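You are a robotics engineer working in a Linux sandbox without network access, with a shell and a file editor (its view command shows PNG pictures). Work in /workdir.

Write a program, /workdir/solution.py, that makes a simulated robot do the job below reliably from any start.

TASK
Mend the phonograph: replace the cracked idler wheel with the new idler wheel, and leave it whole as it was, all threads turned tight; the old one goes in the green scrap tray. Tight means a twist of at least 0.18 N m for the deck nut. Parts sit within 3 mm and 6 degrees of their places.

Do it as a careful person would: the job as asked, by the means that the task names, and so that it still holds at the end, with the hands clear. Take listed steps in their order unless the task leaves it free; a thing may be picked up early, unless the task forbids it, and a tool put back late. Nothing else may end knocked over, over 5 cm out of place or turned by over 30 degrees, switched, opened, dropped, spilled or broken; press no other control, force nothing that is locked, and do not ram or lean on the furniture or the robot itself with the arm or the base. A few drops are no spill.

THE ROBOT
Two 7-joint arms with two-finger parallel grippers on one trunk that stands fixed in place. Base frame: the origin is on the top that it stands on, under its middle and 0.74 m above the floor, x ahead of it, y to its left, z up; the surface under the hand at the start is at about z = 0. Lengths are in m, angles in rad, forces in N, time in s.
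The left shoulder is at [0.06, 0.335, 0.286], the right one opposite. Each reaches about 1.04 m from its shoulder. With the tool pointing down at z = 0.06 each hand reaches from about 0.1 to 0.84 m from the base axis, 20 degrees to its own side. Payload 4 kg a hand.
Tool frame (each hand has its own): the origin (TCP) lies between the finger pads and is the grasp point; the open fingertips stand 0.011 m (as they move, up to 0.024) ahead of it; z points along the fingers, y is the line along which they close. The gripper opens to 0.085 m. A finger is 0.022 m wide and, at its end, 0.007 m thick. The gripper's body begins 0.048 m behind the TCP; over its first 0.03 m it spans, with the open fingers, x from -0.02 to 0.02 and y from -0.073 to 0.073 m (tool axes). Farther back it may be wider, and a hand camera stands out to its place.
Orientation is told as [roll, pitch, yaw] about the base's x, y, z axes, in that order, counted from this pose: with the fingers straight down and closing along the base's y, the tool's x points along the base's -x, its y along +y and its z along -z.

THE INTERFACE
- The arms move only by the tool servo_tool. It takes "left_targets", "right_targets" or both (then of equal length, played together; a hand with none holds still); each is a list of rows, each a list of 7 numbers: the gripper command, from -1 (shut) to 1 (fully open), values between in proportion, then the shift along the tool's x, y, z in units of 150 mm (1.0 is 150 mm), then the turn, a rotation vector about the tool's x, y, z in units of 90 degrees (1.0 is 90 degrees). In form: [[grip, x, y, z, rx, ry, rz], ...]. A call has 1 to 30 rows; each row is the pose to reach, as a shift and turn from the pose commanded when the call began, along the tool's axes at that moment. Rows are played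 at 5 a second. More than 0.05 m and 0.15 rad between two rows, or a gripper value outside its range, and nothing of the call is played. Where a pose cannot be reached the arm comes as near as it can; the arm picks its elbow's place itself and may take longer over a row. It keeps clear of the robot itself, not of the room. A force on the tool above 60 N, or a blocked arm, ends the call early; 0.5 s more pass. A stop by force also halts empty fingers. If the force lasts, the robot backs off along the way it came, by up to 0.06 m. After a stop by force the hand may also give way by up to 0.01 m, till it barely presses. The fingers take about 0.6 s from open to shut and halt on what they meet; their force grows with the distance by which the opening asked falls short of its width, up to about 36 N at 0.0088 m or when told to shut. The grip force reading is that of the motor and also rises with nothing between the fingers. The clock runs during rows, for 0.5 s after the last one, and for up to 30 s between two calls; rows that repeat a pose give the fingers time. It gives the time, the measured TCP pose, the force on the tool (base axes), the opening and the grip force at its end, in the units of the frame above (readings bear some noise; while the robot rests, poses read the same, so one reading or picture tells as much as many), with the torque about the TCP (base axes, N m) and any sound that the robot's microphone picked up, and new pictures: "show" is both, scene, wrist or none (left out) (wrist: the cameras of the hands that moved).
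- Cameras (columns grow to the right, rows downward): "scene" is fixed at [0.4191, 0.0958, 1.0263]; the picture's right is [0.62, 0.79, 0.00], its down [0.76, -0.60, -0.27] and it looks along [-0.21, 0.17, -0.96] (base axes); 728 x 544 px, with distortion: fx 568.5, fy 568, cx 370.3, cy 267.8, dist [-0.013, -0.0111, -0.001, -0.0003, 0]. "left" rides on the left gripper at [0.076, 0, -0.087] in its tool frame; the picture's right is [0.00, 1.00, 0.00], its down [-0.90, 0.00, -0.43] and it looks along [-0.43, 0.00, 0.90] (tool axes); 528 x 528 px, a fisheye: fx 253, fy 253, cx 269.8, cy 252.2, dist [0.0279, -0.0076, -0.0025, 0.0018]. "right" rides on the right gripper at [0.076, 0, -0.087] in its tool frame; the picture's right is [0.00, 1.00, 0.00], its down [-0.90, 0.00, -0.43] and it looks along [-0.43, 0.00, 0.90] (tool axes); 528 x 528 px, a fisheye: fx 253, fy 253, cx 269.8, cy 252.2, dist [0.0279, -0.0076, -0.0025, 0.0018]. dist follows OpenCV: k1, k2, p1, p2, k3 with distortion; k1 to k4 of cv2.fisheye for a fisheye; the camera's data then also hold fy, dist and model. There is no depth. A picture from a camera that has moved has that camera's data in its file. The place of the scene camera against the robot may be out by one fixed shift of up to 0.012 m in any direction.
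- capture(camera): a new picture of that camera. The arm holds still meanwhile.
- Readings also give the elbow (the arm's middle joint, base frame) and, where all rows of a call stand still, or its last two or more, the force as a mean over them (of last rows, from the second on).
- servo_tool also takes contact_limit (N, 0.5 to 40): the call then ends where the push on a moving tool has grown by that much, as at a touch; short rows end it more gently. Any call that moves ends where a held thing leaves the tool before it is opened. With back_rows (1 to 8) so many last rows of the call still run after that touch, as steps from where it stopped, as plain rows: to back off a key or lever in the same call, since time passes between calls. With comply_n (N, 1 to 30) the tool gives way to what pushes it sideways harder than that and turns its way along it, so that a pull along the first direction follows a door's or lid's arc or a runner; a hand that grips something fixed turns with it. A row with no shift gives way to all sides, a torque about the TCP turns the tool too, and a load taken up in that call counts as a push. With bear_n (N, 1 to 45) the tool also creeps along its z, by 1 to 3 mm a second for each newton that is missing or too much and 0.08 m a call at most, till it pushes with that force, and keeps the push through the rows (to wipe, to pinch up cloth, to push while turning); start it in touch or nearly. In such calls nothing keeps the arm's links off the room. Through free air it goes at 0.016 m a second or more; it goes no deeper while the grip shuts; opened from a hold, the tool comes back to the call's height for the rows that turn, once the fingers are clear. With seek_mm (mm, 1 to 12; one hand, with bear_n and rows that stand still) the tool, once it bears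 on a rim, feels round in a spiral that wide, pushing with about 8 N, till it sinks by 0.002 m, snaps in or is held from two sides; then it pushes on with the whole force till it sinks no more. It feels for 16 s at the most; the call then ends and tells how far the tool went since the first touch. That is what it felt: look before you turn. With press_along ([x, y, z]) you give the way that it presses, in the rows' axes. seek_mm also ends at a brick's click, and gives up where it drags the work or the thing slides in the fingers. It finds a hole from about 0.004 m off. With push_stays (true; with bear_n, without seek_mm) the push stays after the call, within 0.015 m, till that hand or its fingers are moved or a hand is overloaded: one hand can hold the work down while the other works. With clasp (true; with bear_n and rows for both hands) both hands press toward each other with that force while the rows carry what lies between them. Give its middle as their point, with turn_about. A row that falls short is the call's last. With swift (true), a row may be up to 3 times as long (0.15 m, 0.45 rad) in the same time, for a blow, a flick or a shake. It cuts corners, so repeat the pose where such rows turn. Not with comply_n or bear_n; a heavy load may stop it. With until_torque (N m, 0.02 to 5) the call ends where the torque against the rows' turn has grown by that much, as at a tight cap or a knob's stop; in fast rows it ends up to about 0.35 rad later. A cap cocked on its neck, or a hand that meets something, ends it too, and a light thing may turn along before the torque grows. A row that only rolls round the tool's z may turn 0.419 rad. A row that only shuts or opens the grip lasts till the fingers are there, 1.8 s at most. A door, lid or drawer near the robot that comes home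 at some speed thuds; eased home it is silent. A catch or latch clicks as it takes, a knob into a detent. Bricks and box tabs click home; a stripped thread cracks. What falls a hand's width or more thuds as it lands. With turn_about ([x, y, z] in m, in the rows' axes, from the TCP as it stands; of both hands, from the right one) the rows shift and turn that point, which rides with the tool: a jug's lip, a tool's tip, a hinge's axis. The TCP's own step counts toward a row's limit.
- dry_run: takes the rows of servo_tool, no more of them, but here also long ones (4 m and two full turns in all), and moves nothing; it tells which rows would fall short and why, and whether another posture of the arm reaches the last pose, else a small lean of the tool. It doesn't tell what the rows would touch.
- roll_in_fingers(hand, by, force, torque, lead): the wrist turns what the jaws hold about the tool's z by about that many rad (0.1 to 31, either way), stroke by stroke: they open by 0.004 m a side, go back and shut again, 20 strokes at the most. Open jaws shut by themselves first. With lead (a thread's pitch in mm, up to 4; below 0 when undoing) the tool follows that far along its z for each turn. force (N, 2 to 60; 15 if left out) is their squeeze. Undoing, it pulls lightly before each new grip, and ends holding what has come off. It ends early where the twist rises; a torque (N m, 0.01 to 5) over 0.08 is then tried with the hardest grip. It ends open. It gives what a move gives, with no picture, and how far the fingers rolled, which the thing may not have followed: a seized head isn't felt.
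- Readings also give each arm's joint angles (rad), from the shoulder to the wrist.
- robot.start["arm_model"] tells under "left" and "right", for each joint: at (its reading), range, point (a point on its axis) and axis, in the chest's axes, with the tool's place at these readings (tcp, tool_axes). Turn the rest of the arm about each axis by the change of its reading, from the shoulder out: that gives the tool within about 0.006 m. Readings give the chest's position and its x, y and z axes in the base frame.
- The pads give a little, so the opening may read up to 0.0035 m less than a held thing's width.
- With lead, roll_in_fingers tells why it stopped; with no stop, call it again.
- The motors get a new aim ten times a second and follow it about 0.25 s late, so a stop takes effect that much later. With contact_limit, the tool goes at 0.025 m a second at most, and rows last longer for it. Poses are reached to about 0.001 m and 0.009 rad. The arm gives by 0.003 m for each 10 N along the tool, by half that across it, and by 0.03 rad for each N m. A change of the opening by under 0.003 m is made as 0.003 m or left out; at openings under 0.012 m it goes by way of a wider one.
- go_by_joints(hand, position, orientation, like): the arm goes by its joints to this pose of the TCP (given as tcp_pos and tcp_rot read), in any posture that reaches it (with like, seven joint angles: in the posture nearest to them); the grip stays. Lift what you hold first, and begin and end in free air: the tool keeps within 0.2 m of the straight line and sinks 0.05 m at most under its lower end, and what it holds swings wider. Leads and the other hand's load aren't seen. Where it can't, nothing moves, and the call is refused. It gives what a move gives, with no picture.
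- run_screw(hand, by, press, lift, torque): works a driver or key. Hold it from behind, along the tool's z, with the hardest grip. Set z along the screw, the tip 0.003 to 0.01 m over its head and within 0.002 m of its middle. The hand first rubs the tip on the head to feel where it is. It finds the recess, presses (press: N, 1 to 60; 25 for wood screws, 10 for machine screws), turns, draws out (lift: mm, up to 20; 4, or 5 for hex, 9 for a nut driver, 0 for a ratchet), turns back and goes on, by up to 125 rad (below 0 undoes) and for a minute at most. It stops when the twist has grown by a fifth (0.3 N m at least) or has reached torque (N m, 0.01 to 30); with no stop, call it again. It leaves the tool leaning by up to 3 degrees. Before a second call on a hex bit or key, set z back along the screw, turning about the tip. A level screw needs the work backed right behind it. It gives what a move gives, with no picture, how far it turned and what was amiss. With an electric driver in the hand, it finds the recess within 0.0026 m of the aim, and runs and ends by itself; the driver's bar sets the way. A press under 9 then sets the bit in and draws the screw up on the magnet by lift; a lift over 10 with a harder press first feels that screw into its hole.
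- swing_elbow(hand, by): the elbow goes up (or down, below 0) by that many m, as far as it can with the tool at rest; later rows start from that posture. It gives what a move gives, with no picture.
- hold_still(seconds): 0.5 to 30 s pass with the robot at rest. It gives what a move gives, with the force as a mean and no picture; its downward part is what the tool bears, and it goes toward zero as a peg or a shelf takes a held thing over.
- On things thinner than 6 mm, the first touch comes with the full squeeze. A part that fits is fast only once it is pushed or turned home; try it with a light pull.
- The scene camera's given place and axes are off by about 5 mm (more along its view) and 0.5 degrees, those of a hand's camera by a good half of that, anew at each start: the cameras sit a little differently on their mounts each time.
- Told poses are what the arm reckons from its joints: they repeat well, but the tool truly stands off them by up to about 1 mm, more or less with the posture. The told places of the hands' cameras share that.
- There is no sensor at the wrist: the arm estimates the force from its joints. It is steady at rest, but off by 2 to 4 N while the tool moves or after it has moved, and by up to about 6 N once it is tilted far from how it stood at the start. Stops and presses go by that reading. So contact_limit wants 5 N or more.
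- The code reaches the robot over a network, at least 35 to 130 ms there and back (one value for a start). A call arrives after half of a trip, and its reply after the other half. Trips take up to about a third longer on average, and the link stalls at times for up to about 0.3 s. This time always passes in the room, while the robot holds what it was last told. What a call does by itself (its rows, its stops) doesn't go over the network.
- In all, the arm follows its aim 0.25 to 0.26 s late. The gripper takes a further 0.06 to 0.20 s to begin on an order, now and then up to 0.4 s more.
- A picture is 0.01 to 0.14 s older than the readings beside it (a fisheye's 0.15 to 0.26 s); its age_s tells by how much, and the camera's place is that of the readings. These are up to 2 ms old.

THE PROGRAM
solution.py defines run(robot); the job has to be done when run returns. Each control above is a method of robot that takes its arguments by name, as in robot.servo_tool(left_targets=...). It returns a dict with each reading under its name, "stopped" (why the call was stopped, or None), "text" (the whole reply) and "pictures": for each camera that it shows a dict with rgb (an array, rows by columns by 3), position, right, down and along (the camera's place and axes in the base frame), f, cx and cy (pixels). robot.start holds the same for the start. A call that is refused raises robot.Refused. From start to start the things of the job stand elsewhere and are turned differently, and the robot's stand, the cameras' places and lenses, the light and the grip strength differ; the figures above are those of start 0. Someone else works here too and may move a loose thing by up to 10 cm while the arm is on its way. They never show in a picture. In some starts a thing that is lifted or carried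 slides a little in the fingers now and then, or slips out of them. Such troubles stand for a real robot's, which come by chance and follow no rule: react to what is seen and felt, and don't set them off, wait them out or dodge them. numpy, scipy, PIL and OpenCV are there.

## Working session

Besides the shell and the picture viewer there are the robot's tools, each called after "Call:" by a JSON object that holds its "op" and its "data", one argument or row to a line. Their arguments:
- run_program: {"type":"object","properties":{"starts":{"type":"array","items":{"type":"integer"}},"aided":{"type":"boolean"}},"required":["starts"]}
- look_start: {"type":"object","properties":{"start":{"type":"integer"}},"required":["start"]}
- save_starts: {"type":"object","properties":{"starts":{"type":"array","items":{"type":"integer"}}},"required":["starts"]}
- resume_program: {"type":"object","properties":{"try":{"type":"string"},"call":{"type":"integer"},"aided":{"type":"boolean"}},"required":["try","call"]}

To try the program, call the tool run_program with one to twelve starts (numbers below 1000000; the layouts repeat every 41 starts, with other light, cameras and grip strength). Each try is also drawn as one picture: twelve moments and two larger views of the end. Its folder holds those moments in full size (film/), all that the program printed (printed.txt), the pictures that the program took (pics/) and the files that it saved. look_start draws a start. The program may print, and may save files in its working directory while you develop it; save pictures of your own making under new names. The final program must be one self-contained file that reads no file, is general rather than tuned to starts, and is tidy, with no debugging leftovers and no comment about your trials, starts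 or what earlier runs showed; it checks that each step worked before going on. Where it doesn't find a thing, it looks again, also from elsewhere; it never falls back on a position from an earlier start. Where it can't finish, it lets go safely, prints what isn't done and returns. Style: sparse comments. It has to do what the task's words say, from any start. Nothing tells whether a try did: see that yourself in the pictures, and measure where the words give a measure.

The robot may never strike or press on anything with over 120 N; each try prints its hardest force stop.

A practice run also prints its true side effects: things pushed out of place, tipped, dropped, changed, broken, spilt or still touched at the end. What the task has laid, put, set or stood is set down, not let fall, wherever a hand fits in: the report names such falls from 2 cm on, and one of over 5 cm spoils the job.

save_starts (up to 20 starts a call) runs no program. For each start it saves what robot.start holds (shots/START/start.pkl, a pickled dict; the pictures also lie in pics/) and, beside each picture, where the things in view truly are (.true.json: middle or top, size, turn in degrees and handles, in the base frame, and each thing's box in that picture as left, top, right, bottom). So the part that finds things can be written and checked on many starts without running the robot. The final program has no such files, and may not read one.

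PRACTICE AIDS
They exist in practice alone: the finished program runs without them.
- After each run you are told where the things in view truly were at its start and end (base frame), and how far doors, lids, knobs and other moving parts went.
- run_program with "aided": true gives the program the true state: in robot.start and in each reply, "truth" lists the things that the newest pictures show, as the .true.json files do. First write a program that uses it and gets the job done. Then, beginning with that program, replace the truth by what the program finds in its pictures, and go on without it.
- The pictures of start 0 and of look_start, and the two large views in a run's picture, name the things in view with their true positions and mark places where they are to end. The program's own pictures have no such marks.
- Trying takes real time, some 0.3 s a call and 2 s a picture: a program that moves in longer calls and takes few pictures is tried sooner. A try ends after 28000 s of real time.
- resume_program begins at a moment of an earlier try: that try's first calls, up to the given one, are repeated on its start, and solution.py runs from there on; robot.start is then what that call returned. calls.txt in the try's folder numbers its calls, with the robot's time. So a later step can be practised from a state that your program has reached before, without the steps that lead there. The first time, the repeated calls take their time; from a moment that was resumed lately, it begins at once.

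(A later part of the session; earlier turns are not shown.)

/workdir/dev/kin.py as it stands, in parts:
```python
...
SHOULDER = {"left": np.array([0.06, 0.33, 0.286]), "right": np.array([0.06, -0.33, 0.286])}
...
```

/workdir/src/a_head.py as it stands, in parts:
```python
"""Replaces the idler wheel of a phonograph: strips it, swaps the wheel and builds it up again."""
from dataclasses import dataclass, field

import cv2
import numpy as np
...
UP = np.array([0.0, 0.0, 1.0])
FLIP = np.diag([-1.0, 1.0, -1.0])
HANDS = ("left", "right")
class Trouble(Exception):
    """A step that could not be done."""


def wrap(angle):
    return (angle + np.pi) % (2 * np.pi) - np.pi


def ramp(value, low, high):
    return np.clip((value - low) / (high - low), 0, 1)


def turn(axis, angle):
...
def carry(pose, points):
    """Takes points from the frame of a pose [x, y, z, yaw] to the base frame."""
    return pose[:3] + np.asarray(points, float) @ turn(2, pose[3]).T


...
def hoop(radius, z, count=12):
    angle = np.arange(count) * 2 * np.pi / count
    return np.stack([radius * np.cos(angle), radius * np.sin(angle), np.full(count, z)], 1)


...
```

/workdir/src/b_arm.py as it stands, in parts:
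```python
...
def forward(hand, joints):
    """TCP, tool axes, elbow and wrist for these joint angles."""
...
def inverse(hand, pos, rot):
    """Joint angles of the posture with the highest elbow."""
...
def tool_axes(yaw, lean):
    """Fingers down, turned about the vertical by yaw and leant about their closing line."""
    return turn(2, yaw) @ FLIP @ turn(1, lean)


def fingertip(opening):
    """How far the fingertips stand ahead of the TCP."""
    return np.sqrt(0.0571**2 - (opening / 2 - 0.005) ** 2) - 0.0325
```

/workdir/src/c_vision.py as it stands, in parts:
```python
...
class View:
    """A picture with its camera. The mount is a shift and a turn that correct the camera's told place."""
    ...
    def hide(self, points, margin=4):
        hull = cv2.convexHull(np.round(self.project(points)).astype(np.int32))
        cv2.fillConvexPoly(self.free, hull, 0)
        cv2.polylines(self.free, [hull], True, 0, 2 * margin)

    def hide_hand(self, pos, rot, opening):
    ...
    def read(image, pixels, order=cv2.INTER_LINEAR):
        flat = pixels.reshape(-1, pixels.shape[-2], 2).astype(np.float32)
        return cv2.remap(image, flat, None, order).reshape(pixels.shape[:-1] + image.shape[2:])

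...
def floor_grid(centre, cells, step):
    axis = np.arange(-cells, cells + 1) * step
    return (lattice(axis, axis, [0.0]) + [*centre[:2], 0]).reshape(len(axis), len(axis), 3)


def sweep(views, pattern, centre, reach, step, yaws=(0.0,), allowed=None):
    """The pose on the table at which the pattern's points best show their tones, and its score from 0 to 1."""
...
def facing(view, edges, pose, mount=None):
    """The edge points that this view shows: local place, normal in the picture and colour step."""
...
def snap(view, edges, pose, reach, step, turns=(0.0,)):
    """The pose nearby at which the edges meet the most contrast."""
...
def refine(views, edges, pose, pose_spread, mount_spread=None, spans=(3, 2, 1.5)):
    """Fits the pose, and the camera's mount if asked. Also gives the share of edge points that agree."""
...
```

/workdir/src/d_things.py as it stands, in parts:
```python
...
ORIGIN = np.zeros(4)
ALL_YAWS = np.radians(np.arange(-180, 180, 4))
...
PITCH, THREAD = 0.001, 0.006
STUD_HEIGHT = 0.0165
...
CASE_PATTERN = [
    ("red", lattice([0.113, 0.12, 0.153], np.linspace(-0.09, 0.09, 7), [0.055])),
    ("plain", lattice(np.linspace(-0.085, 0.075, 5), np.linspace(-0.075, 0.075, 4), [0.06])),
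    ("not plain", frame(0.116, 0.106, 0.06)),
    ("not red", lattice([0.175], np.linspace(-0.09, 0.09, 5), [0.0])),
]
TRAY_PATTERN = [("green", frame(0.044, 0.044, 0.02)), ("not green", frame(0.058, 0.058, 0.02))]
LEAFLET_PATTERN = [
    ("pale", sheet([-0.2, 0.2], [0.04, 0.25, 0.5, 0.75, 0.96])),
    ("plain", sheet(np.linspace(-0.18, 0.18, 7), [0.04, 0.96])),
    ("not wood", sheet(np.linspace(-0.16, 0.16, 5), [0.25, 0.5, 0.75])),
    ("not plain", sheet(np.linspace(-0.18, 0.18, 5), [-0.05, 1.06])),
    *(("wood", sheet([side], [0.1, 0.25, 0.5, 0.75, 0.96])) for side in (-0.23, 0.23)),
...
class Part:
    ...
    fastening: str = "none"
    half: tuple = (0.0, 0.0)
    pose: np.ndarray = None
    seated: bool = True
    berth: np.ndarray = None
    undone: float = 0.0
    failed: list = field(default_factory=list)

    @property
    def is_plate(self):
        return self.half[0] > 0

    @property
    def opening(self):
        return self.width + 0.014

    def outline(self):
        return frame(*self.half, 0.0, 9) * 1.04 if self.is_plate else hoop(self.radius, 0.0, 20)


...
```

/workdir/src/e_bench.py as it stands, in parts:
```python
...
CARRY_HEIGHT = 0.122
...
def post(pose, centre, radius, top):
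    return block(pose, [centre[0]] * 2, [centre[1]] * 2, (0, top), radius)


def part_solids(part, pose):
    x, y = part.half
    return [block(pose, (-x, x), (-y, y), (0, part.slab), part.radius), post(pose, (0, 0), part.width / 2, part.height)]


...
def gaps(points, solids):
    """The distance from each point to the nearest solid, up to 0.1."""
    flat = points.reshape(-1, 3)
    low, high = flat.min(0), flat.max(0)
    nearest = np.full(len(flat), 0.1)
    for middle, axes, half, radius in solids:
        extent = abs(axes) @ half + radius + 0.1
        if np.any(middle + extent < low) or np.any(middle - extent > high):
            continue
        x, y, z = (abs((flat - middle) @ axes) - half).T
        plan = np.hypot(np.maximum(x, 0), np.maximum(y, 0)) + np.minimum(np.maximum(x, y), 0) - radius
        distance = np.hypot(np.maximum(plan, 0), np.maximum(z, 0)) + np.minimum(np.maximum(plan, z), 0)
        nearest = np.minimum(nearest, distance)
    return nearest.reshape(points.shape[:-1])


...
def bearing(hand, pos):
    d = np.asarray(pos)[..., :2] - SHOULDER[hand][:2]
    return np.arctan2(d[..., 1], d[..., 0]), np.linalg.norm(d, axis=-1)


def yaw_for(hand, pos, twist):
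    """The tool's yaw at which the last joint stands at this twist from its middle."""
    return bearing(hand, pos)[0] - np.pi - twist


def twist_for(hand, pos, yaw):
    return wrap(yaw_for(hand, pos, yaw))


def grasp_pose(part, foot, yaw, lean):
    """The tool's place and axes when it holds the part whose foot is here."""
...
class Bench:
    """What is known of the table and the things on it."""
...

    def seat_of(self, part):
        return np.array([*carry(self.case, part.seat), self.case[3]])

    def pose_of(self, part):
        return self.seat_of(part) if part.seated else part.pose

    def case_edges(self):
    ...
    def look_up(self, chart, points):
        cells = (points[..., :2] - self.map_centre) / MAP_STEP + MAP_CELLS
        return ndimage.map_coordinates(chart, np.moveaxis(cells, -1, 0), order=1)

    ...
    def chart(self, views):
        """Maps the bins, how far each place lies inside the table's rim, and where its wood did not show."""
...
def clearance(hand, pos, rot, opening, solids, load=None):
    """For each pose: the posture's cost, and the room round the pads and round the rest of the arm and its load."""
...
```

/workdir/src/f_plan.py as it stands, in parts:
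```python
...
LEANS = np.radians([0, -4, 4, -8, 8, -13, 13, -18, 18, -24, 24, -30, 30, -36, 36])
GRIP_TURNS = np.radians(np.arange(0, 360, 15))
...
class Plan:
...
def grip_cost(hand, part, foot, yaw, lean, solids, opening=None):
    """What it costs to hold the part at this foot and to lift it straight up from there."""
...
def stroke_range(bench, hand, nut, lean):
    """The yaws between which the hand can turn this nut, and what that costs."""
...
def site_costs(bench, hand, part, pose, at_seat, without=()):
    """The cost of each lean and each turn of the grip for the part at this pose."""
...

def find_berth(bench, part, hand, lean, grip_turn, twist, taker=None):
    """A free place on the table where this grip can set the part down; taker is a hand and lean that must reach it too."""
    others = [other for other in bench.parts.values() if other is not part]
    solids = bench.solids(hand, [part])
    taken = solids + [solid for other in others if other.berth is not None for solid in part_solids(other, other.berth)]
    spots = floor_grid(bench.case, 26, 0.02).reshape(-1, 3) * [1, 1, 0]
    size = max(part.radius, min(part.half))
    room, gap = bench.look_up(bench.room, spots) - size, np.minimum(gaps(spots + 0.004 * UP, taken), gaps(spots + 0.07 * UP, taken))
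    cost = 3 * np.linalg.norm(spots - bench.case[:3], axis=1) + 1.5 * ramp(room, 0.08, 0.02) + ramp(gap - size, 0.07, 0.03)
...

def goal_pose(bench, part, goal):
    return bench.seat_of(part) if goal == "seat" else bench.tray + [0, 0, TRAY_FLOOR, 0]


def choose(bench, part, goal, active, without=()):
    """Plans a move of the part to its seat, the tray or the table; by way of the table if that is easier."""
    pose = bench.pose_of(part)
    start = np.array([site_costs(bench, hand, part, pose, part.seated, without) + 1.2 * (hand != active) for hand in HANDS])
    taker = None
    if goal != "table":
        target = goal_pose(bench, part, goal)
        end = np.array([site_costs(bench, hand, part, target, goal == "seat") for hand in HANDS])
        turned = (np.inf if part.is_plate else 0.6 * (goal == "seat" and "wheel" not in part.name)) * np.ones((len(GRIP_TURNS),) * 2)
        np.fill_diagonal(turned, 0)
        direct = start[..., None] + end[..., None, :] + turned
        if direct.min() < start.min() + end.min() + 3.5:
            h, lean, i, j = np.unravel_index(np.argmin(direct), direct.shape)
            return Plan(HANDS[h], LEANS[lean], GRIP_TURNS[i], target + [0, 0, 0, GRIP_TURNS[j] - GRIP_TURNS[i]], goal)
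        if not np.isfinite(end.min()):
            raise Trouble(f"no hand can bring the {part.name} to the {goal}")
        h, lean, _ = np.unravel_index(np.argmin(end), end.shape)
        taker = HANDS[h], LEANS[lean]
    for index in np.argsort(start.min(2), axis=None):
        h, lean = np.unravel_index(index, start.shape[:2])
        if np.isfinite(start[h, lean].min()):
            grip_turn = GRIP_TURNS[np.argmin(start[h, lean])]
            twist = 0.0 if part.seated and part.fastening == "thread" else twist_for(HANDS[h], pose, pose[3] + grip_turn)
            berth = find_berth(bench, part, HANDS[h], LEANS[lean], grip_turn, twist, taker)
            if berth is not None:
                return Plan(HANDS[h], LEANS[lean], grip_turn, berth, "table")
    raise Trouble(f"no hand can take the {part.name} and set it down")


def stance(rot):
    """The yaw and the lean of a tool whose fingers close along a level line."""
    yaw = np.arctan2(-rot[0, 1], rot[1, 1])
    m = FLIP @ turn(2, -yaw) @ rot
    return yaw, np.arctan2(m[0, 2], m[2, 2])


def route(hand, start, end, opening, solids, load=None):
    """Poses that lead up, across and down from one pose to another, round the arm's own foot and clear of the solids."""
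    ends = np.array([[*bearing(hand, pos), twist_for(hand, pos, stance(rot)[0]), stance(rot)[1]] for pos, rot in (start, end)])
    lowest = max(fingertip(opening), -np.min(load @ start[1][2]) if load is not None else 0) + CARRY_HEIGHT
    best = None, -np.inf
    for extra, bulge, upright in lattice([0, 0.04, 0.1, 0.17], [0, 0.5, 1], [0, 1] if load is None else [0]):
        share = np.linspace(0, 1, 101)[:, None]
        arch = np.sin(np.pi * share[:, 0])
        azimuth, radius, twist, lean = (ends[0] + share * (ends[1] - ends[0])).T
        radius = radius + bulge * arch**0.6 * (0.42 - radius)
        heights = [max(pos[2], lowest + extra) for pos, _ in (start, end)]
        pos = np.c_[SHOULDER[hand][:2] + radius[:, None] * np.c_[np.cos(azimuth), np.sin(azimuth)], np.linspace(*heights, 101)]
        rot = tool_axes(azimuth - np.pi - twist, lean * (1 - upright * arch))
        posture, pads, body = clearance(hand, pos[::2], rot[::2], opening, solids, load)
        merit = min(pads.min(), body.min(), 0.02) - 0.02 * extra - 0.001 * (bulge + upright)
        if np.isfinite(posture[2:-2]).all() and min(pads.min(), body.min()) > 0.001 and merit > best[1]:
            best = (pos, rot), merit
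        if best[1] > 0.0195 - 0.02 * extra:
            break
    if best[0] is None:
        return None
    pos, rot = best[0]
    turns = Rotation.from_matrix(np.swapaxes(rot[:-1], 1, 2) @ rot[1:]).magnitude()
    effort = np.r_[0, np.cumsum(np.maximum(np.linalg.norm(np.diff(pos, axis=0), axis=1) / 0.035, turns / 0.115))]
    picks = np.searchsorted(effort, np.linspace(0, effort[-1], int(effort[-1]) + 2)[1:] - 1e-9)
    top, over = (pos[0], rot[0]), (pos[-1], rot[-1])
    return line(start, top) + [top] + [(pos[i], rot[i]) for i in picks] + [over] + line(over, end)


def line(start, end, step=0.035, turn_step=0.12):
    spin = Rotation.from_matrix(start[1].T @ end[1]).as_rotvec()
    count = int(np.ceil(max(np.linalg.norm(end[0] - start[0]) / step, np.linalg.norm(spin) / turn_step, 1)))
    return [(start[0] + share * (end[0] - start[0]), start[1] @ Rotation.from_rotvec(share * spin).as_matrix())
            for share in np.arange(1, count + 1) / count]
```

```bash
cd /workdir; python - <<'E'
p='src/a_head.py'; s=open(p).read()
s=s.replace('''    """A step that could not be done."""
''','''    """A step that cannot be done."""


class Mishap(Trouble):
    """A step that went wrong and is worth another try."""
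''').replace("from dataclasses import dataclass, field\n","from dataclasses import dataclass, field\nfrom itertools import product\n")
open(p,'w').write(s)

p='src/f_plan.py'; s=open(p).read()
a=s.index('def find_berth'); b=s.index('def goal_pose')
s=s[:a]+'''def find_berth(bench, part, hand, lean, grip_turn, twist, taker=None, margin=0.025):
    """A free place on the table where this grip can set the part down; taker is a hand and lean that must reach it too."""
    solids = bench.solids(hand, [part])
    taken = solids + [solid for other in bench.parts.values() if other is not part and other.berth is not None
                      for solid in part_solids(other, other.berth)]
    spots = floor_grid(bench.case, 36, 0.015).reshape(-1, 3)
    size = max(part.radius, min(part.half))
    room = bench.look_up(bench.room, spots) - size
    gap = np.minimum(gaps(spots + 0.004 * UP, taken), gaps(spots + 0.07 * UP, taken)) - size
    cost = 3 * np.linalg.norm(spots - bench.case[:3], axis=1) + 1.5 * ramp(room, 0.08, 0.02) + ramp(gap, 0.07, 0.03)
    cost += 5 * bench.look_up(bench.doubt, spots) + 2 * ramp(spots[:, 0], 0.15, 0.0)
    for user in [hand] + ([taker[0]] if taker else []):
        radius = bearing(user, spots)[1]
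        cost += np.where(radius < 0.8, 12 * np.maximum(abs(radius - 0.45) - 0.1, 0), np.inf)
    cost[(room < margin) | (gap < margin)] = np.inf
    order = np.argsort(cost)[:min(np.isfinite(cost).sum(), 240)]
    twists = np.arange(-8, 9) * 0.25
    for first in range(0, len(order), 16):
        chosen = order[first:first + 16]
        feet = np.repeat(spots[chosen, None], len(twists), 1)
        yaws = yaw_for(hand, feet, twists)
        total = cost[chosen, None] + 0.3 * abs(twists - twist) + grip_cost(hand, part, feet, yaws, lean + 0 * yaws, solids)
        outline = feet[..., None, :] + part.outline() @ np.swapaxes(turn(2, yaws - grip_turn), -1, -2)
        spare = np.min([gaps(outline + z * UP, taken).min(-1) for z in (0.004, 0.07, CARRY_HEIGHT)], 0)
        total += ramp(spare, 0.06, 0.025)
        total[np.minimum(spare, bench.look_up(bench.room, outline).min(-1) + 0.005) < margin] = np.inf
        if taker and np.isfinite(total.min()):
            other_yaws = yaw_for(taker[0], feet, twists)
            total += grip_cost(taker[0], part, feet, other_yaws, taker[1] + 0 * yaws, bench.solids(taker[0], [part])).min(1)[:, None]
        i, j = np.unravel_index(np.argmin(total), total.shape)
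        if np.isfinite(total[i, j]):
            return np.array([*feet[i, j], yaws[i, j] - grip_turn])
    return None


'''+s[b:]
a=s.index('def choose'); b=s.index('def stance')
s=s[:a]+'''def plan_to_table(bench, part, start, taker=None):
    """The cheapest of these grips for which the table has a place."""
    pose = bench.pose_of(part)
    ways = [(hand, lean, costs) for hand, table in zip(HANDS, start) for lean, costs in zip(LEANS, table) if np.isfinite(costs.min())]
    ways.sort(key=lambda way: way[2].min())
    for margin, (hand, lean, costs) in product((0.025, 0.012), ways[:10]):
        grip_turn = GRIP_TURNS[np.argmin(costs)]
        twist = 0.0 if part.screwed_on else twist_for(hand, pose, pose[3] + grip_turn)
        berth = find_berth(bench, part, hand, lean, grip_turn, twist, taker, margin)
        if berth is not None:
            return Plan(hand, lean, grip_turn, berth, "table")
    return None


def choose(bench, part, goal, active, without=()):
    """Plans a move of the part to its seat, the tray or the table; by way of the table if that is much easier."""
    pose = bench.pose_of(part)
    start = np.array([site_costs(bench, hand, part, pose, part.seated, without) + 1.2 * (hand != active) for hand in HANDS])
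    plan = None
    if goal == "table":
        plan = plan_to_table(bench, part, start)
    else:
        target = goal_pose(bench, part, goal)
        end = np.array([site_costs(bench, hand, part, target, goal == "seat") for hand in HANDS])
        turning = np.full((len(GRIP_TURNS),) * 2, np.inf if part.is_plate else 0.6 * ("wheel" not in part.name))
        np.fill_diagonal(turning, 0)
        direct = start[..., None] + end[..., None, :] + turning
        if np.isfinite(end.min()) and direct.min() > start.min() + end.min() + 3.5:
            h, lean, _ = np.unravel_index(np.argmin(end), end.shape)
            plan = plan_to_table(bench, part, start, (HANDS[h], LEANS[lean]))
        if plan is None and np.isfinite(direct.min()):
            h, lean, i, j = np.unravel_index(np.argmin(direct), direct.shape)
            plan = Plan(HANDS[h], LEANS[lean], GRIP_TURNS[i], target + [0, 0, 0, GRIP_TURNS[j] - GRIP_TURNS[i]], goal)
    if plan is None:
        raise Trouble(f"no hand can bring the {part.name} to the {goal}")
    return plan


def vantage(bench, hand, spot, height, twist, opening=FULL_OPENING):
    """A clear pose near this spot from which the hand's camera looks down on it, if there is one."""
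    pos = floor_grid(spot, 14, 0.02).reshape(-1, 3) + height * UP
    rot = tool_axes(yaw_for(hand, pos, twist), 0.0)
    posture, pads, body = clearance(hand, pos, rot, opening, bench.solids(hand))
    aside = np.linalg.norm((pos + 0.02 * rot[..., 0] - spot[:3])[:, :2], axis=1)
    cost = np.where(np.minimum(pads, body) > 0.03, posture + 12 * aside, np.inf)
    best = np.argmin(cost)
    return (pos[best], rot[best]) if np.isfinite(cost[best]) else None


'''+s[b:]
a=s.index('def route'); b=s.index('def line')
s=s[:a]+'''def route(hand, start, end, opening, solids, load=None):
    """Poses that lead up, across and down from one pose to another, round the arm's own foot and clear of the solids."""
    first, last = (np.array([*bearing(hand, pos), twist_for(hand, pos, stance(rot)[0]), stance(rot)[1]]) for pos, rot in (start, end))
    lowest = CARRY_HEIGHT + max(fingertip(opening), 0 if load is None else -np.min(load @ start[1][2]))
    share = np.linspace(0, 1, 101)
    arch = np.sin(np.pi * share)
    paces = share, ramp(share, 0.5, 1), ramp(share, 0, 0.5)
    best, best_merit = None, -np.inf
    for extra, pace, bulge, upright in product((0, 0.04, 0.1, 0.17), paces, (0, 0.5, 1), (0, 1) if load is None else (0,)):
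        if best_merit > 0.012 - 0.05 * extra:
            break
        azimuth, radius, twist, lean = (first + np.c_[share, share, pace, pace] * (last - first)).T
        radius = radius + bulge * arch**0.6 * (0.42 - radius)
        heights = np.linspace(*(max(pos[2], lowest + extra) for pos, _ in (start, end)), len(share))
        pos = np.c_[SHOULDER[hand][:2] + radius[:, None] * np.c_[np.cos(azimuth), np.sin(azimuth)], heights]
        rot = tool_axes(azimuth - np.pi - twist, lean * (1 - upright * arch))
        posture, pads, body = clearance(hand, pos[::2], rot[::2], opening, solids, load)
        room = np.minimum(pads, body)
        merit = np.min(room + np.maximum(0.016 - room[[0, -1]].min(), 0)) - 0.05 * extra
        if np.isfinite(posture[2:-2]).all() and room.min() > min(0.002, *(room[[0, -1]] - 0.001)) and merit > best_merit:
            best, best_merit = (pos, rot), merit
    if best is None:
        return None
    pos, rot = best
    turns = Rotation.from_matrix(np.swapaxes(rot[:-1], 1, 2) @ rot[1:]).magnitude()
    effort = np.r_[0, np.cumsum(np.maximum(np.linalg.norm(np.diff(pos, axis=0), axis=1) / 0.035, turns / 0.115))]
    picks = np.searchsorted(effort, np.linspace(0, effort[-1], int(effort[-1]) + 2)[1:] - 1e-9)
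    corners = [start, (pos[0], rot[0]), *((pos[i], rot[i]) for i in picks), (pos[-1], rot[-1]), end]
    return [pose for here, there in zip(corners, corners[1:]) for pose in line(here, there)]


def line(start, end, step=0.045, turn_step=0.14):
    spin = Rotation.from_matrix(start[1].T @ end[1]).as_rotvec()
    count = int(np.ceil(max(np.linalg.norm(end[0] - start[0]) / step, np.linalg.norm(spin) / turn_step) - 1e-6))
    return [(start[0] + share * (end[0] - start[0]), start[1] @ Rotation.from_rotvec(share * spin).as_matrix())
            for share in np.arange(1, count + 1) / max(count, 1)]


'''
open(p,'w').write(s)

p='src/e_bench.py'; s=open(p).read()
s=s.replace('''up to 0.1."""''','''up to 0.16."""').replace("","'''[:13]).replace("np.full(len(flat), 0.1)","np.full(len(flat), 0.16)").replace("+ radius + 0.1\n","+ radius + 0.16\n")
open(p,'w').write(s)
p='src/d_things.py'; s=open(p).read()
s=s.replace('''    @property
    def opening(self):''','''    @property
    def screwed_on(self):
        return self.seated and self.fastening == "thread"

    @property
    def opening(self):''')
open(p,'w').write(s)
E
grep -n "up to 0.1" src/e_bench.py
cat > src/g_motion.py <<'E'
# ---------------------------------------------------------------- moving an arm


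class Arm:
    """One arm: what it last read, and the pose and opening that it was last told."""

    def __init__(self, robot, hand):
        self.robot, self.hand = robot, hand
        self.side = 1 if hand == "left" else -1
        self.ready = np.array([0.36, 0.24 * self.side, 0.47]), tool_axes(-self.side * np.pi / 2, 0.0)
        self.folded = False
        self.opening = FULL_OPENING
        self.mount = None
        self.sounds = []
        self.note(robot.start)
        self.aim = self.pose

    def note(self, reply):
        pos, angles, self.joints, self.force, self.width = (
            np.asarray(reply[f"{self.hand}_{key}"], float) for key in ("tcp_pos", "tcp_rot", "joint angles", "ft_force", "grip_width"))
        self.pose = pos, Rotation.from_euler("xyz", angles).as_matrix() @ FLIP
        self.stopped = reply.get("stopped") or ""
        self.sounds += [row for row in reply.get("text", "").splitlines() if row.startswith("heard")]

    def heard(self, sound):
        return any(sound in row for row in self.sounds)

    def play(self, poses, **options):
        """Runs through the poses and tells whether it got to their end."""
        for first in range(0, len(poses), 30):
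            (pos, rot), rows, spin = self.aim, [], np.zeros(3)
            for self.aim in poses[first:first + 30]:
                short = Rotation.from_matrix(rot.T @ self.aim[1]).as_rotvec()
                spin = short * (1 - 2 * np.pi / np.linalg.norm(short)) if short @ spin < -4 else short
                rows.append([2 * self.opening / FULL_OPENING - 1, *(self.aim[0] - pos) @ rot / 0.15, *spin / (np.pi / 2)])
            reply = self.robot.servo_tool(**{f"{self.hand}_targets": np.array(rows).tolist()}, **options)
            self.note(reply)
            if self.stopped or "out of reach" in reply["text"]:
                self.aim = self.pose
                return False
        return True

    def shift(self, by, step=0.045, rest=0, **options):
        end = self.aim[0] + by, self.aim[1]
        return self.play(line(self.aim, end, step) + [end] * rest, **options)

    def grip(self, opening):
        self.opening = opening
        self.play([self.aim])

    def settle(self, pos, rot):
        """Comes to the pose and works off what the readings show to be missing."""
        self.play(line(self.aim, (pos, rot), 0.012, 0.05) + [(pos, rot)])
        for _ in range(3):
            miss, spin = pos - self.pose[0], rot @ self.pose[1].T
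            if np.linalg.norm(miss * [1, 1, 0.5]) < 0.00035 and Rotation.from_matrix(spin).magnitude() < 0.007:
                return
            end = self.aim[0] + miss, spin @ self.aim[1]
            self.play(line(self.aim, end, 0.012, 0.05) + [end])
        if np.linalg.norm(pos - self.pose[0]) > 0.002:
            raise Mishap(f"the {self.hand} hand does not reach its place")

    def twirl(self, pivot, lean, angle, sink=0.0, step=0.4, **options):
        """Lets the fingers come to their opening, then turns clockwise about the upright through the pivot (tool's frame)."""
        pos, rot = self.aim
        down = turn(1, lean)[2]
        pivot = pivot if lean else np.zeros(3)
        count = int(np.ceil(abs(angle) / (min(step, 0.135) if lean else step)))
        poses = []
        for share in np.linspace(0, 1, count + 1):
            turned = rot @ Rotation.from_rotvec(share * angle * down).as_matrix()
            poses.append((pos + (rot - turned) @ pivot + share * sink * rot @ down, turned))
        return self.play(poses, **options)

    def jump(self, joints):
        pos, rot, _, _ = forward(self.hand, joints)
        angles = Rotation.from_matrix(rot @ FLIP).as_euler("xyz")
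        self.note(self.robot.go_by_joints(hand=self.hand, position=pos.tolist(), orientation=angles.tolist(), like=joints.tolist()))
        self.aim = self.pose
        if np.linalg.norm(self.pose[0] - pos) > 0.03:
            raise Trouble(f"the {self.hand} arm is held up")

    def unfold(self):
        self.jump(inverse(self.hand, *self.ready))
        self.folded = False

    def fold(self):
        """From the ready pose to one high above the table, out of the other arm's way."""
        self.jump(np.array([0, -0.1, 0, 0.75, 0, 1.6, np.copysign(1.2, self.joints[6])]))
        self.folded = True

    def raise_elbow(self):
        highest = forward(self.hand, inverse(self.hand, *self.pose))[2]
        elbow = forward(self.hand, self.joints)[2]
        if np.linalg.norm(highest - elbow) > 0.1:
            self.note(self.robot.swing_elbow(hand=self.hand, by=float(highest[2] - elbow[2] + 0.01)))

    def look(self):
        view = View(self.robot.capture(camera=self.hand)["pictures"][self.hand], self.mount)
        view.hide_hand(*self.pose, self.width)
        return view


E
cat > src/h_find.py <<'E'
# ---------------------------------------------------------------- finding the things

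LEVELS = (0.0, 0.004, 0.016, 0.021, 0.055, 0.059, 0.078)


def best_sweep(views, pattern, centre, reach, step, yaws, least, allowed=None):
    pose, score = max((sweep([view], pattern, centre, reach, step, yaws, allowed) for view in views), key=lambda hit: hit[1])
    return pose if score >= least else None


def find_leaflet(bench, views):
    def faces_case(places, yaw):
        return (bench.case[:2] - places[..., :2]) @ [np.sin(yaw), -np.cos(yaw)] > 0.15

    pose, score = sweep(views, LEAFLET_PATTERN, bench.case, 0.65, 0.008, ALL_YAWS, faces_case)
    return pose if score > 0.64 else None


def find_tray(views, centre, reach):
    return best_sweep(views, TRAY_PATTERN, centre, reach, 0.004, ALL_YAWS[:23], 0.75)


def fit_case(bench, view, pose):
    """The case's pose near this one, or None if the picture does not bear it out."""
    edges = bench.case_edges()
    for start in (pose, None):
        if start is None:
            start = snap(view, edges, pose, 0.018, 0.0015, np.radians(np.arange(-5, 6)))
        fitted, _, support = refine([view], edges, start, [0.003, 0.003, 0, 0.015], spans=(4, 2.5, 1.5))
        if support > 0.5:
            return fitted
    return None


def fit_part(part, view, pose, reach=0.004):
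    """The part's pose near this one, and how well the picture bears it out."""
    turns = np.radians(np.arange(-4, 5)) if part.is_plate else (0.0,)
    pose = snap(view, part.edges, pose, reach, 0.0007, turns)
    pose, _, support = refine([view], part.edges, pose, [0.002, 0.002, 0, 0.02 * part.is_plate])
    shown = len(facing(view, part.edges, pose)[0]) / len(part.edges)
    return pose, support * ramp(shown, 0.2, 0.45)


def free_places(bench, part, level):
    """A test for sweep: whether the part could lie there at this height, apart from the other parts."""
    solids = bench.solids(without=[part])

    def allowed(places, _):
        lies = gaps(places + (level + 0.002) * UP, solids) > -0.001
        if level > 0:
            lies &= gaps(places + (level - 0.002) * UP, solids) < 0.001
        return lies

    return allowed


def seek_part(bench, part, view, around, reach, levels=(0.0,)):
    """Where the picture shows the part lying within reach of a place, or None."""
    step = 0.005 if part.radius > 0.05 or part.is_plate else 0.002
    yaws = around[3] + ALL_YAWS[23:68] if part.is_plate else (around[3],)
    fits = []
    for level in levels:
        pattern = [(tone, points + level * UP) for tone, points in (part.pattern[:-1] if level else part.pattern)]
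        guess = best_sweep([view], pattern, around, reach, step, yaws, 0.4, free_places(bench, part, level))
        if guess is not None:
            fits.append(fit_part(part, view, guess + [0, 0, level, 0], 3 * step))
    pose, support = max(fits, key=lambda fit: fit[1], default=(None, 0))
    return pose if support > 0.5 else None


E
cat > src/i_job.py <<'E'
# ---------------------------------------------------------------- the job

STRIP_ORDER = ("spindle cap", "adaptor ring", "platter", "rear nut", "front nut", "deck plate", "keeper cap")
LOOK_HEIGHT = 0.05
TOUCH = 8.0
PROBES = np.vstack([np.zeros((1, 3)), hoop(0.0014, 0.0, 6), hoop(0.0028, 0.0, 10)])
DECK_TURNS = np.radians([0.8, -0.8, 1.6, -1.6, 2.4, -2.4])
TIGHT = 0.26


class Job:
    def __init__(self, robot):
        self.robot = robot
        self.bench = Bench()
        self.arms = {hand: Arm(robot, hand) for hand in HANDS}
        self.arm = None
        self.held = self.foot = None

    # -- getting about

    def use(self, hand):
        if self.arm is self.arms[hand]:
            return
        if self.arm is not None:
            self.go(self.arm.ready, FULL_OPENING)
        self.arm = self.arms[hand]
        for other in self.arms.values():
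            if other is not self.arm and not other.folded:
                other.fold()
        if self.arm.folded:
            self.arm.unfold()

    def go(self, pose, opening=None):
        """Travels clear of everything, with what the hand holds."""
        arm, part, load = self.arm, self.held, None
        if part is None:
            arm.raise_elbow()
            arm.opening = opening
        else:
            load = self.foot + part.outline() @ turn(2, part.pose[3]).T @ arm.aim[1]
        for _ in range(2):
            path = route(arm.hand, arm.aim, pose, part.width if part else opening, self.bench.solids(arm.hand, [part]), load)
            if path is None:
                break
            arm.play(path + [pose] * 2)
            self.check_grip()
            if np.linalg.norm(arm.pose[0] - pose[0]) < 0.006:
                return
        raise Mishap(f"the {arm.hand} hand finds no way")

    def foot_now(self):
        return self.arm.pose[0] + self.arm.pose[1] @ self.foot

    def check_grip(self):
        if self.held is not None and abs(self.arm.width - self.held.width) > 0.004:
            raise Mishap(f"the {self.held.name} is no longer in the hand")

    # -- looking

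    def survey(self):
        """Raises both hands and finds the case, the tray and the new wheel from above."""
        bench, wheel = self.bench, self.bench.parts["new wheel"]
        for arm in self.arms.values():
            azimuth, radius = bearing(arm.hand, arm.aim[0])
            inward = max(radius - 0.5, 0) * np.array([np.cos(azimuth), np.sin(azimuth), 0])
            arm.shift((0.42 - arm.aim[0][2]) * UP - inward)
        self.unfold_both()
        views = [arm.look() for arm in self.arms.values()]
        lookouts = product((0.38, 0.26), ([0.45, 0.0, 0], [0.25, 0.0, 0], [0.45, 0.45, 0], [0.15, 0.6, 0]), HANDS)
        while True:
            if bench.case is None:
                bench.case = best_sweep(views, CASE_PATTERN, (0.35, 0), 0.6, 0.006, ALL_YAWS, 0.75)
            if bench.tray is None:
                bench.tray = find_tray(views, (0.3, 0), 0.7)
            if bench.case is not None:
                bench.leaflet = find_leaflet(bench, views)
                wheel.pose = best_sweep(views, wheel.pattern, bench.case, 0.55, 0.002, (0.0,), 0.55, free_places(bench, wheel, 0.0))
            if all(pose is not None for pose in (bench.case, bench.tray, wheel.pose)):
                return views
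            height, spot, hand = next(lookouts, (None, None, None))
            if hand is None:
                raise Trouble("the phonograph, the tray or the new wheel is not to be seen")
            self.use(hand)
            views += self.views_of(np.multiply(spot, [1, self.arm.side, 1]), [(height, 0.0)])

    def unfold_both(self):
        waiting = sorted(self.arms.values(), key=lambda arm: arm.side * arm.pose[0][1])
        for _ in range(5):
            arm = waiting.pop(0)
            try:
                arm.unfold()
            except self.robot.Refused:
                waiting.append(arm)
            if not waiting:
                return
        raise Trouble("the arms cannot be raised")

    def views_of(self, spot, stands):
        """Yields a picture of the spot for each height and twist of the hand that can be reached."""
        for height, twist in stands:
            pose = vantage(self.bench, self.arm.hand, spot, height, twist)
            if pose is not None:
                self.go(pose, FULL_OPENING)
                yield self.arm.look()

    def calibrate(self, hand):
        """Finds how the hand's camera sits on its mount from pictures of the case taken all round."""
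        bench = self.bench
        self.use(hand)
        way = np.sign(twist_for(hand, self.arm.aim[0], stance(self.arm.aim[1])[0]))
        views = []
        for aside, height, twist in ((0.07, 0.28, 1.7), (0, 0.16, 1.7), (-0.07, 0.2, 0.0), (0, 0.15, 0.0), (0, 0.16, -1.7)):
            views += self.views_of(carry(bench.case, [0.01 + aside, 0, 0]), [(height, way * twist)])
        edges = bench.case_edges()
        for view in views:
            start = snap(view, edges, bench.case, 0.021, 0.0015, np.radians(np.arange(-4, 5)))
            pose, mount, support = refine(views, edges, start, [0.01, 0.01, 0, 0.05], [0.003] * 3 + [0.006] * 3, (10, 7, 4, 2, 1.5))
            if support > 0.6:
                bench.case, self.arm.mount = pose, mount
                for fitted in views:
                    fitted.mount = mount
                return views
        raise Trouble(f"the {hand} camera does not show the phonograph clearly")

    def prepare(self):
        bench = self.bench
        views = self.survey()
        for hand in sorted(HANDS, key=lambda hand: -abs(bearing(hand, bench.case)[1] - 0.45)):
            views += self.calibrate(hand)
        bench.leaflet = find_leaflet(bench, views)
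        bench.chart(views)
        for name in ("deck plate", "platter"):
            part = bench.parts[name]
            above = [other for other in bench.parts.values() if other.seat[2] > part.seat[2]]
            part.berth = choose(bench, part, "table", self.arm.hand, above).target

    def sight_case(self, view):
        """Updates the case's pose from this picture, or from others if it is not where it was."""
        bench = self.bench
        pose = fit_case(bench, view, bench.case)
        if pose is not None:
            bench.case = pose
            return
        if self.held is not None:
            raise Mishap("the phonograph is not where it was")
        for view in self.views_of(bench.case, [(0.3, 0.0), (0.3, 1.5), (0.3, -1.5)]):
            for guess in (bench.case, best_sweep([view], CASE_PATTERN, bench.case, 0.2, 0.004, ALL_YAWS, 0.6)):
                pose = None if guess is None else fit_case(bench, view, guess)
                if pose is not None:
                    bench.case = pose
                    raise Mishap("the phonograph had to be sought")
        raise Trouble("the phonograph is not to be seen")

    def sight_part(self, part):
        """Updates the part's pose from a picture; it must still be near enough for the plan."""
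        bench, view = self.bench, self.arm.look()
        expected = bench.pose_of(part)
        if part.seated:
            self.sight_case(view)
            if part.screwed_on:
                pose, support = fit_part(part, view, bench.pose_of(part), 0.002)
                if support > 0.5:
                    bench.case[:2] += (pose - bench.pose_of(part))[:2]
        else:
            pose, support = fit_part(part, view, expected)
            part.pose = pose if support > 0.6 else seek_part(bench, part, view, expected, 0.15, [expected[2]])
            if part.pose is None:
                self.search(part, expected)
                raise Mishap(f"the {part.name} had to be sought")
        change = bench.pose_of(part) - expected
        if np.linalg.norm(change[:3]) > 0.012 or abs(wrap(change[3])) > 0.15:
            raise Mishap(f"the {part.name} is not where it was")

    def search(self, part, around):
        """Looks for a lost part on its pin, and then ever wider round a place."""
        bench = self.bench
        part.seated, part.pose = False, None
        stands = [(0.18, 0.0), (0.18, 1.6), (0.18, -1.6)]
        for spot, reach in [(around, 0.16), *((carry(around, point), 0.2) for point in hoop(0.2, 0.0, 6))]:
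            for view in self.views_of(spot, stands if spot is around else stands[:1]):
                if self.seen_on_pin(part, view):
                    return
                part.pose = seek_part(bench, part, view, np.r_[spot[:3], around[3]], reach, LEVELS)
                if part.pose is not None:
                    return
        raise Trouble(f"the {part.name} is not to be seen")

    def seen_on_pin(self, part, view):
        seat = self.bench.seat_of(part)
        raised = THREAD if part.fastening == "thread" else 0.0
        pose, support = fit_part(part, view, seat + [0, 0, raised, 0], 0.003)
        if support > 0.6 and np.linalg.norm((pose - seat)[:2]) < 0.003:
            part.seated, part.undone = True, raised
        return part.seated

    # -- handling

    def seize(self, part, yaw, lean):
        """Sinks the open fingers round the part."""
        arm, pose = self.arm, self.bench.pose_of(part)
        pos, rot = grasp_pose(part, pose, yaw, lean)
        above = part.height - part.hold + 0.004
        arm.settle(pos + above * UP, rot)
        arm.shift(-above * UP, 0.004, contact_limit=TOUCH)
        if arm.pose[0][2] > pos[2] + 0.002:
            part.failed.append((arm.hand, pos, rot))
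            raise Mishap(f"the fingers meet something at the {part.name}")
        self.foot = (pose[:3] - pos) @ rot

    def take(self, part, plan):
        arm, bench = self.arm, self.bench
        strokes = stroke_range(bench, arm.hand, part, plan.lean)[:2] if part.screwed_on else None

        def yaw():
            return strokes[0] if strokes else bench.pose_of(part)[3] + plan.turn

        pos, rot = grasp_pose(part, bench.pose_of(part), yaw(), plan.lean)
        self.go((pos + LOOK_HEIGHT * UP, rot), part.opening)
        self.sight_part(part)
        self.seize(part, yaw(), plan.lean)
        if strokes:
            self.unscrew(part, plan.lean, strokes[1] - strokes[0])
        else:
            arm.grip(0.0)
            self.lift(part)
        part.pose = np.array([*self.foot_now(), stance(arm.pose[1])[0] - plan.turn])
        part.seated, part.berth, self.held = False, None, part
        self.check_grip()

    def lift(self, part):
        arm = self.arm
        if abs(arm.width - part.width) > 0.004:
            raise Mishap(f"the fingers missed the {part.name}")
        start, weight = arm.aim, arm.force[2]
        if part.seated and part.fastening == "snap":
            free = arm.shift(0.012 * UP, 0.001, rest=2) and arm.force[2] > weight - 8
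        else:
            free = arm.shift((part.entry * part.seated + 0.006) * UP, 0.005, contact_limit=14)
        if not free and abs(arm.width - part.width) < 0.004:
            arm.play(line(arm.aim, start, 0.003), contact_limit=20)
            raise Mishap(f"the {part.name} does not come off")

    def unscrew(self, nut, lean, stroke):
        arm = self.arm
        lead = PITCH * stroke / (2 * np.pi)
        for _ in range(int((THREAD + 3 * PITCH) / lead)):
            arm.opening = 0.0
            turned = arm.twirl(self.foot, lean, -stroke, -lead)
            if not turned or abs(arm.width - nut.width) > 0.003:
                raise Mishap(f"the {nut.name} does not turn")
            nut.undone += lead
            if nut.undone > THREAD + 0.4 * PITCH:
                start = arm.aim
                if arm.shift(0.004 * UP, 0.001, contact_limit=7) and arm.shift(0.008 * UP, 0.003, contact_limit=TOUCH):
                    nut.undone = 0.0
                    return
                if abs(arm.width - nut.width) > 0.004:
                    return
                arm.settle(*start)
                nut.undone -= PITCH
            arm.opening = nut.width + 0.009
            arm.twirl(self.foot, lean, stroke)
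        raise Mishap(f"the {nut.name} does not come off")

    def over(self, pose, height, plan):
        """The tool's pose at which the held part stands this high above that pose."""
        rot = tool_axes(pose[3] + plan.turn, plan.lean)
        return pose[:3] + height * UP - rot @ self.foot, rot

    def let_go(self):
        arm, part = self.arm, self.held
        self.held = None
        arm.grip(part.opening)
        arm.shift((part.height + 0.008) * UP, 0.012)

    def set_down(self, part, plan):
        arm = self.arm
        self.go(self.over(plan.target, 0.014, plan))
        if plan.goal == "tray":
            self.aim_at_tray(plan)
        touched = not arm.shift(-0.022 * UP, 0.0022, contact_limit=6)
        self.check_grip()
        foot = self.foot_now()
        if not touched or foot[2] > plan.target[2] + 0.007:
            self.bench.bins.append(post(ORIGIN, foot[:2], 0.02, 0.003))
            raise Mishap(f"the {part.name} does not stand on the {plan.goal}")
        part.pose = np.array([*foot[:2], *plan.target[2:]])
        self.let_go()

    def aim_at_tray(self, plan):
        pass

    def sight_grip(self, part, view, plan):
        """Checks how the part sits in the fingers, and blanks it out of the picture."""
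        arm = self.arm
        expected = np.array([*self.foot_now(), stance(arm.pose[1])[0] - plan.turn])
        pose, support = fit_part(part, view, expected, 0.003)
        view.hide(carry(pose, np.vstack([part.outline(), part.outline() + part.height * UP])))
        if support < 0.4 or np.linalg.norm((pose - expected)[:3]) > 0.002:
            raise Mishap(f"the {part.name} has shifted in the fingers")
        if part.is_plate:
            plan.turn -= pose[3] - expected[3]

    def fit(self, part, plan):
        arm, bench = self.arm, self.bench
        strokes = stroke_range(bench, arm.hand, part, plan.lean)[:2] if part.fastening == "thread" else None
        spin = strokes[1] - plan.turn - bench.case[3] if strokes else plan.target[3] - bench.case[3]
        self.go(self.over(bench.seat_of(part) + [0, 0, 0, spin], max(LOOK_HEIGHT, part.entry + 0.016), plan))
        view = arm.look()
        self.sight_grip(part, view, plan)
        if part.radius < 0.05 and not part.is_plate:
            self.sight_case(view)
        arm.sounds.clear()
        self.thread_on(part, bench.seat_of(part) + [0, 0, 0, 0 if part.is_plate else spin], plan)
        if part.fastening == "snap":
            self.press_home(part)
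        part.seated = True
        if strokes:
            part.undone, self.held = THREAD, None
            self.screw_down(part, plan.lean, strokes[1] - strokes[0])
            self.held = part
        self.let_go()

    def thread_on(self, part, seat, plan):
        """Lowers the part over its pin, trying round about where it lands on top."""
        arm = self.arm
        rest = {"none": 0.0, "snap": 0.001, "thread": THREAD}[part.fastening]
        probes, turns = iter(PROBES), iter(DECK_TURNS)
        offset, height = np.r_[next(probes), 0], part.entry + 0.004
        while True:
            arm.settle(*self.over(seat + offset, height, plan))
            arm.shift((rest - 0.004 - height) * UP, 0.002, contact_limit=TOUCH)
            self.check_grip()
            reached = self.foot_now()[2] - seat[2]
            if reached < rest + 0.0022:
                return
            if part.is_plate and reached < STUD_HEIGHT + 0.005:
                height, change = STUD_HEIGHT + 0.003, next(turns, None)
                offset = None if change is None else np.r_[offset[:3], change]
            else:
                height, change = part.entry + 0.003, next(probes, None)
                offset = None if change is None else np.r_[change, 0]
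            arm.shift((max(height - reached, 0.003) if offset is not None else part.entry + 0.006 - reached) * UP, 0.004)
            if offset is None:
                raise Mishap(f"the {part.name} does not go onto its pin")

    def press_home(self, part):
        arm = self.arm
        pressed = 0.0
        while not arm.heard("snap") and pressed < 0.015:
            arm.shift(-0.003 * UP, 0.001, rest=1)
            pressed += 0.003
        arm.shift(max(-arm.force[2], arm.force[2]) * 0.0003 * UP, 0.002)
        if not arm.heard("snap"):
            raise Mishap(f"the {part.name} does not snap home")

    def screw_down(self, nut, lean, stroke):
        arm = self.arm
        lead = PITCH * stroke / (2 * np.pi)
        done = 0.0
        while True:
            arm.opening = 0.0
            push = 0.0008 * (done < 1.5 * PITCH)
            sink = lead * (done < THREAD)
            home = arm.aim
            if not arm.twirl(self.foot, lean, stroke, sink + push, until_torque=0.2):
                break
            done += lead
            if done > THREAD + 2.5 * PITCH:
                raise Mishap(f"the {nut.name} does not take its thread")
            arm.opening = nut.width + 0.009
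            arm.twirl(self.foot, lean, -stroke, -push)
        nut.undone = 0.0
        for _ in range(2):
            arm.grip(nut.width + 0.009)
            back = wrap(stance(home[1])[0] - stance(arm.aim[1])[0] - stroke / 2) + stroke / 2
            arm.twirl(self.foot, lean, -back)
            arm.grip(0.0)
            if arm.twirl(self.foot, lean, min(stroke, 1.2), step=0.05, until_torque=TIGHT):
                print("not tight")

    def bring(self, name, goal):
        """Brings a part to its seat, the tray or the table, trying anew after a mishap."""
        bench, part = self.bench, self.bench.parts[name]
        for _ in range(10):
            plan = choose(bench, part, goal, self.arm.hand)
            try:
                self.use(plan.hand)
                self.preview(part, plan)
                self.take(part, plan)
                if plan.goal == "seat":
                    self.fit(part, plan)
                else:
                    self.set_down(part, plan)
                if plan.goal == goal:
                    return
            except Mishap as mishap:
                print(f"Trying again: {mishap}.")
                self.recover(plan)
        raise Trouble(f"the {name} could not be brought to the {goal}")

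    def preview(self, part, plan):
        """Looks at the goal beforehand where the part would hide it, or where it may have been moved."""
        bench = self.bench
        if plan.goal == "seat" and (part.is_plate or part.radius > 0.05):
            pos, rot = grasp_pose(part, plan.target, plan.target[3] + plan.turn, plan.lean)
            self.go((pos + 0.07 * UP, rot), FULL_OPENING)
            before = bench.case[3]
            self.sight_case(self.arm.look())
            plan.target[3] += bench.case[3] - before

    def recover(self, plan):
        """Ends with the hand empty and raised, and with each part's place known."""
        arm, bench, part = self.arm, self.bench, self.held
        for _ in range(3):
            if part is None or abs(arm.width - part.width) > 0.004:
                break
            part.pose = np.array([*self.foot_now(), stance(arm.pose[1])[0] - plan.turn])
            twist = twist_for(arm.hand, arm.pose[0], stance(arm.pose[1])[0])
            berth = find_berth(bench, part, arm.hand, plan.lean, plan.turn, twist, margin=0.015)
            if berth is None:
                raise Trouble(f"there is no place for the {part.name}")
            try:
                self.set_down(part, Plan(arm.hand, plan.lean, plan.turn, berth, "table"))
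                return
            except Mishap:
                continue
        lost = None if part is None else np.array([*self.foot_now()[:2], 0, stance(arm.pose[1])[0] - plan.turn])
        self.held = None
        arm.grip(min(arm.width + 0.012, FULL_OPENING))
        arm.shift(0.025 * UP, 0.012)
        if lost is not None:
            self.search(part, lost)

    def withdraw(self):
        if self.arm is not None:
            self.go(self.arm.ready, FULL_OPENING)


def run(robot):
    job = Job(robot)
    steps = [(name, "table") for name in STRIP_ORDER] + [("old wheel", "tray"), ("new wheel", "seat")]
    steps += [(name, "seat") for name in reversed(STRIP_ORDER)]
    try:
        job.prepare()
        while steps:
            job.bring(*steps[0])
            steps.pop(0)
    except (Trouble, robot.Refused) as trouble:
        print(f"Stopped: {trouble}. Not done:", ", ".join(f"{name} to the {goal}" for name, goal in steps))
    job.withdraw()
E
python - <<'E'
p='/workdir/src/e_bench.py'; s=open(p).read()
s=s.replace('''    def seat_of(self, part):
        return np.array([*carry(self.case, part.seat), self.case[3]])

    def pose_of(self, part):
        return self.seat_of(part) if part.seated else part.pose
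''','''    def seat_of(self, part):
        return np.array([*carry(self.case, part.seat), self.case[3]])

    def pose_of(self, part):
        return self.seat_of(part) + [0, 0, min(part.undone, THREAD), 0] if part.seated else part.pose
''')
open(p,'w').write(s)
E
sed -n 28,34p src/e_bench.py
```

```text
32:    """The distance from each point to the nearest solid, up to 0.16.""
]


def gaps(points, solids):
    """The distance from each point to the nearest solid, up to 0.16.""
    flat = points.reshape(-1, 3)
    low, high = flat.min(0), flat.max(0)
```

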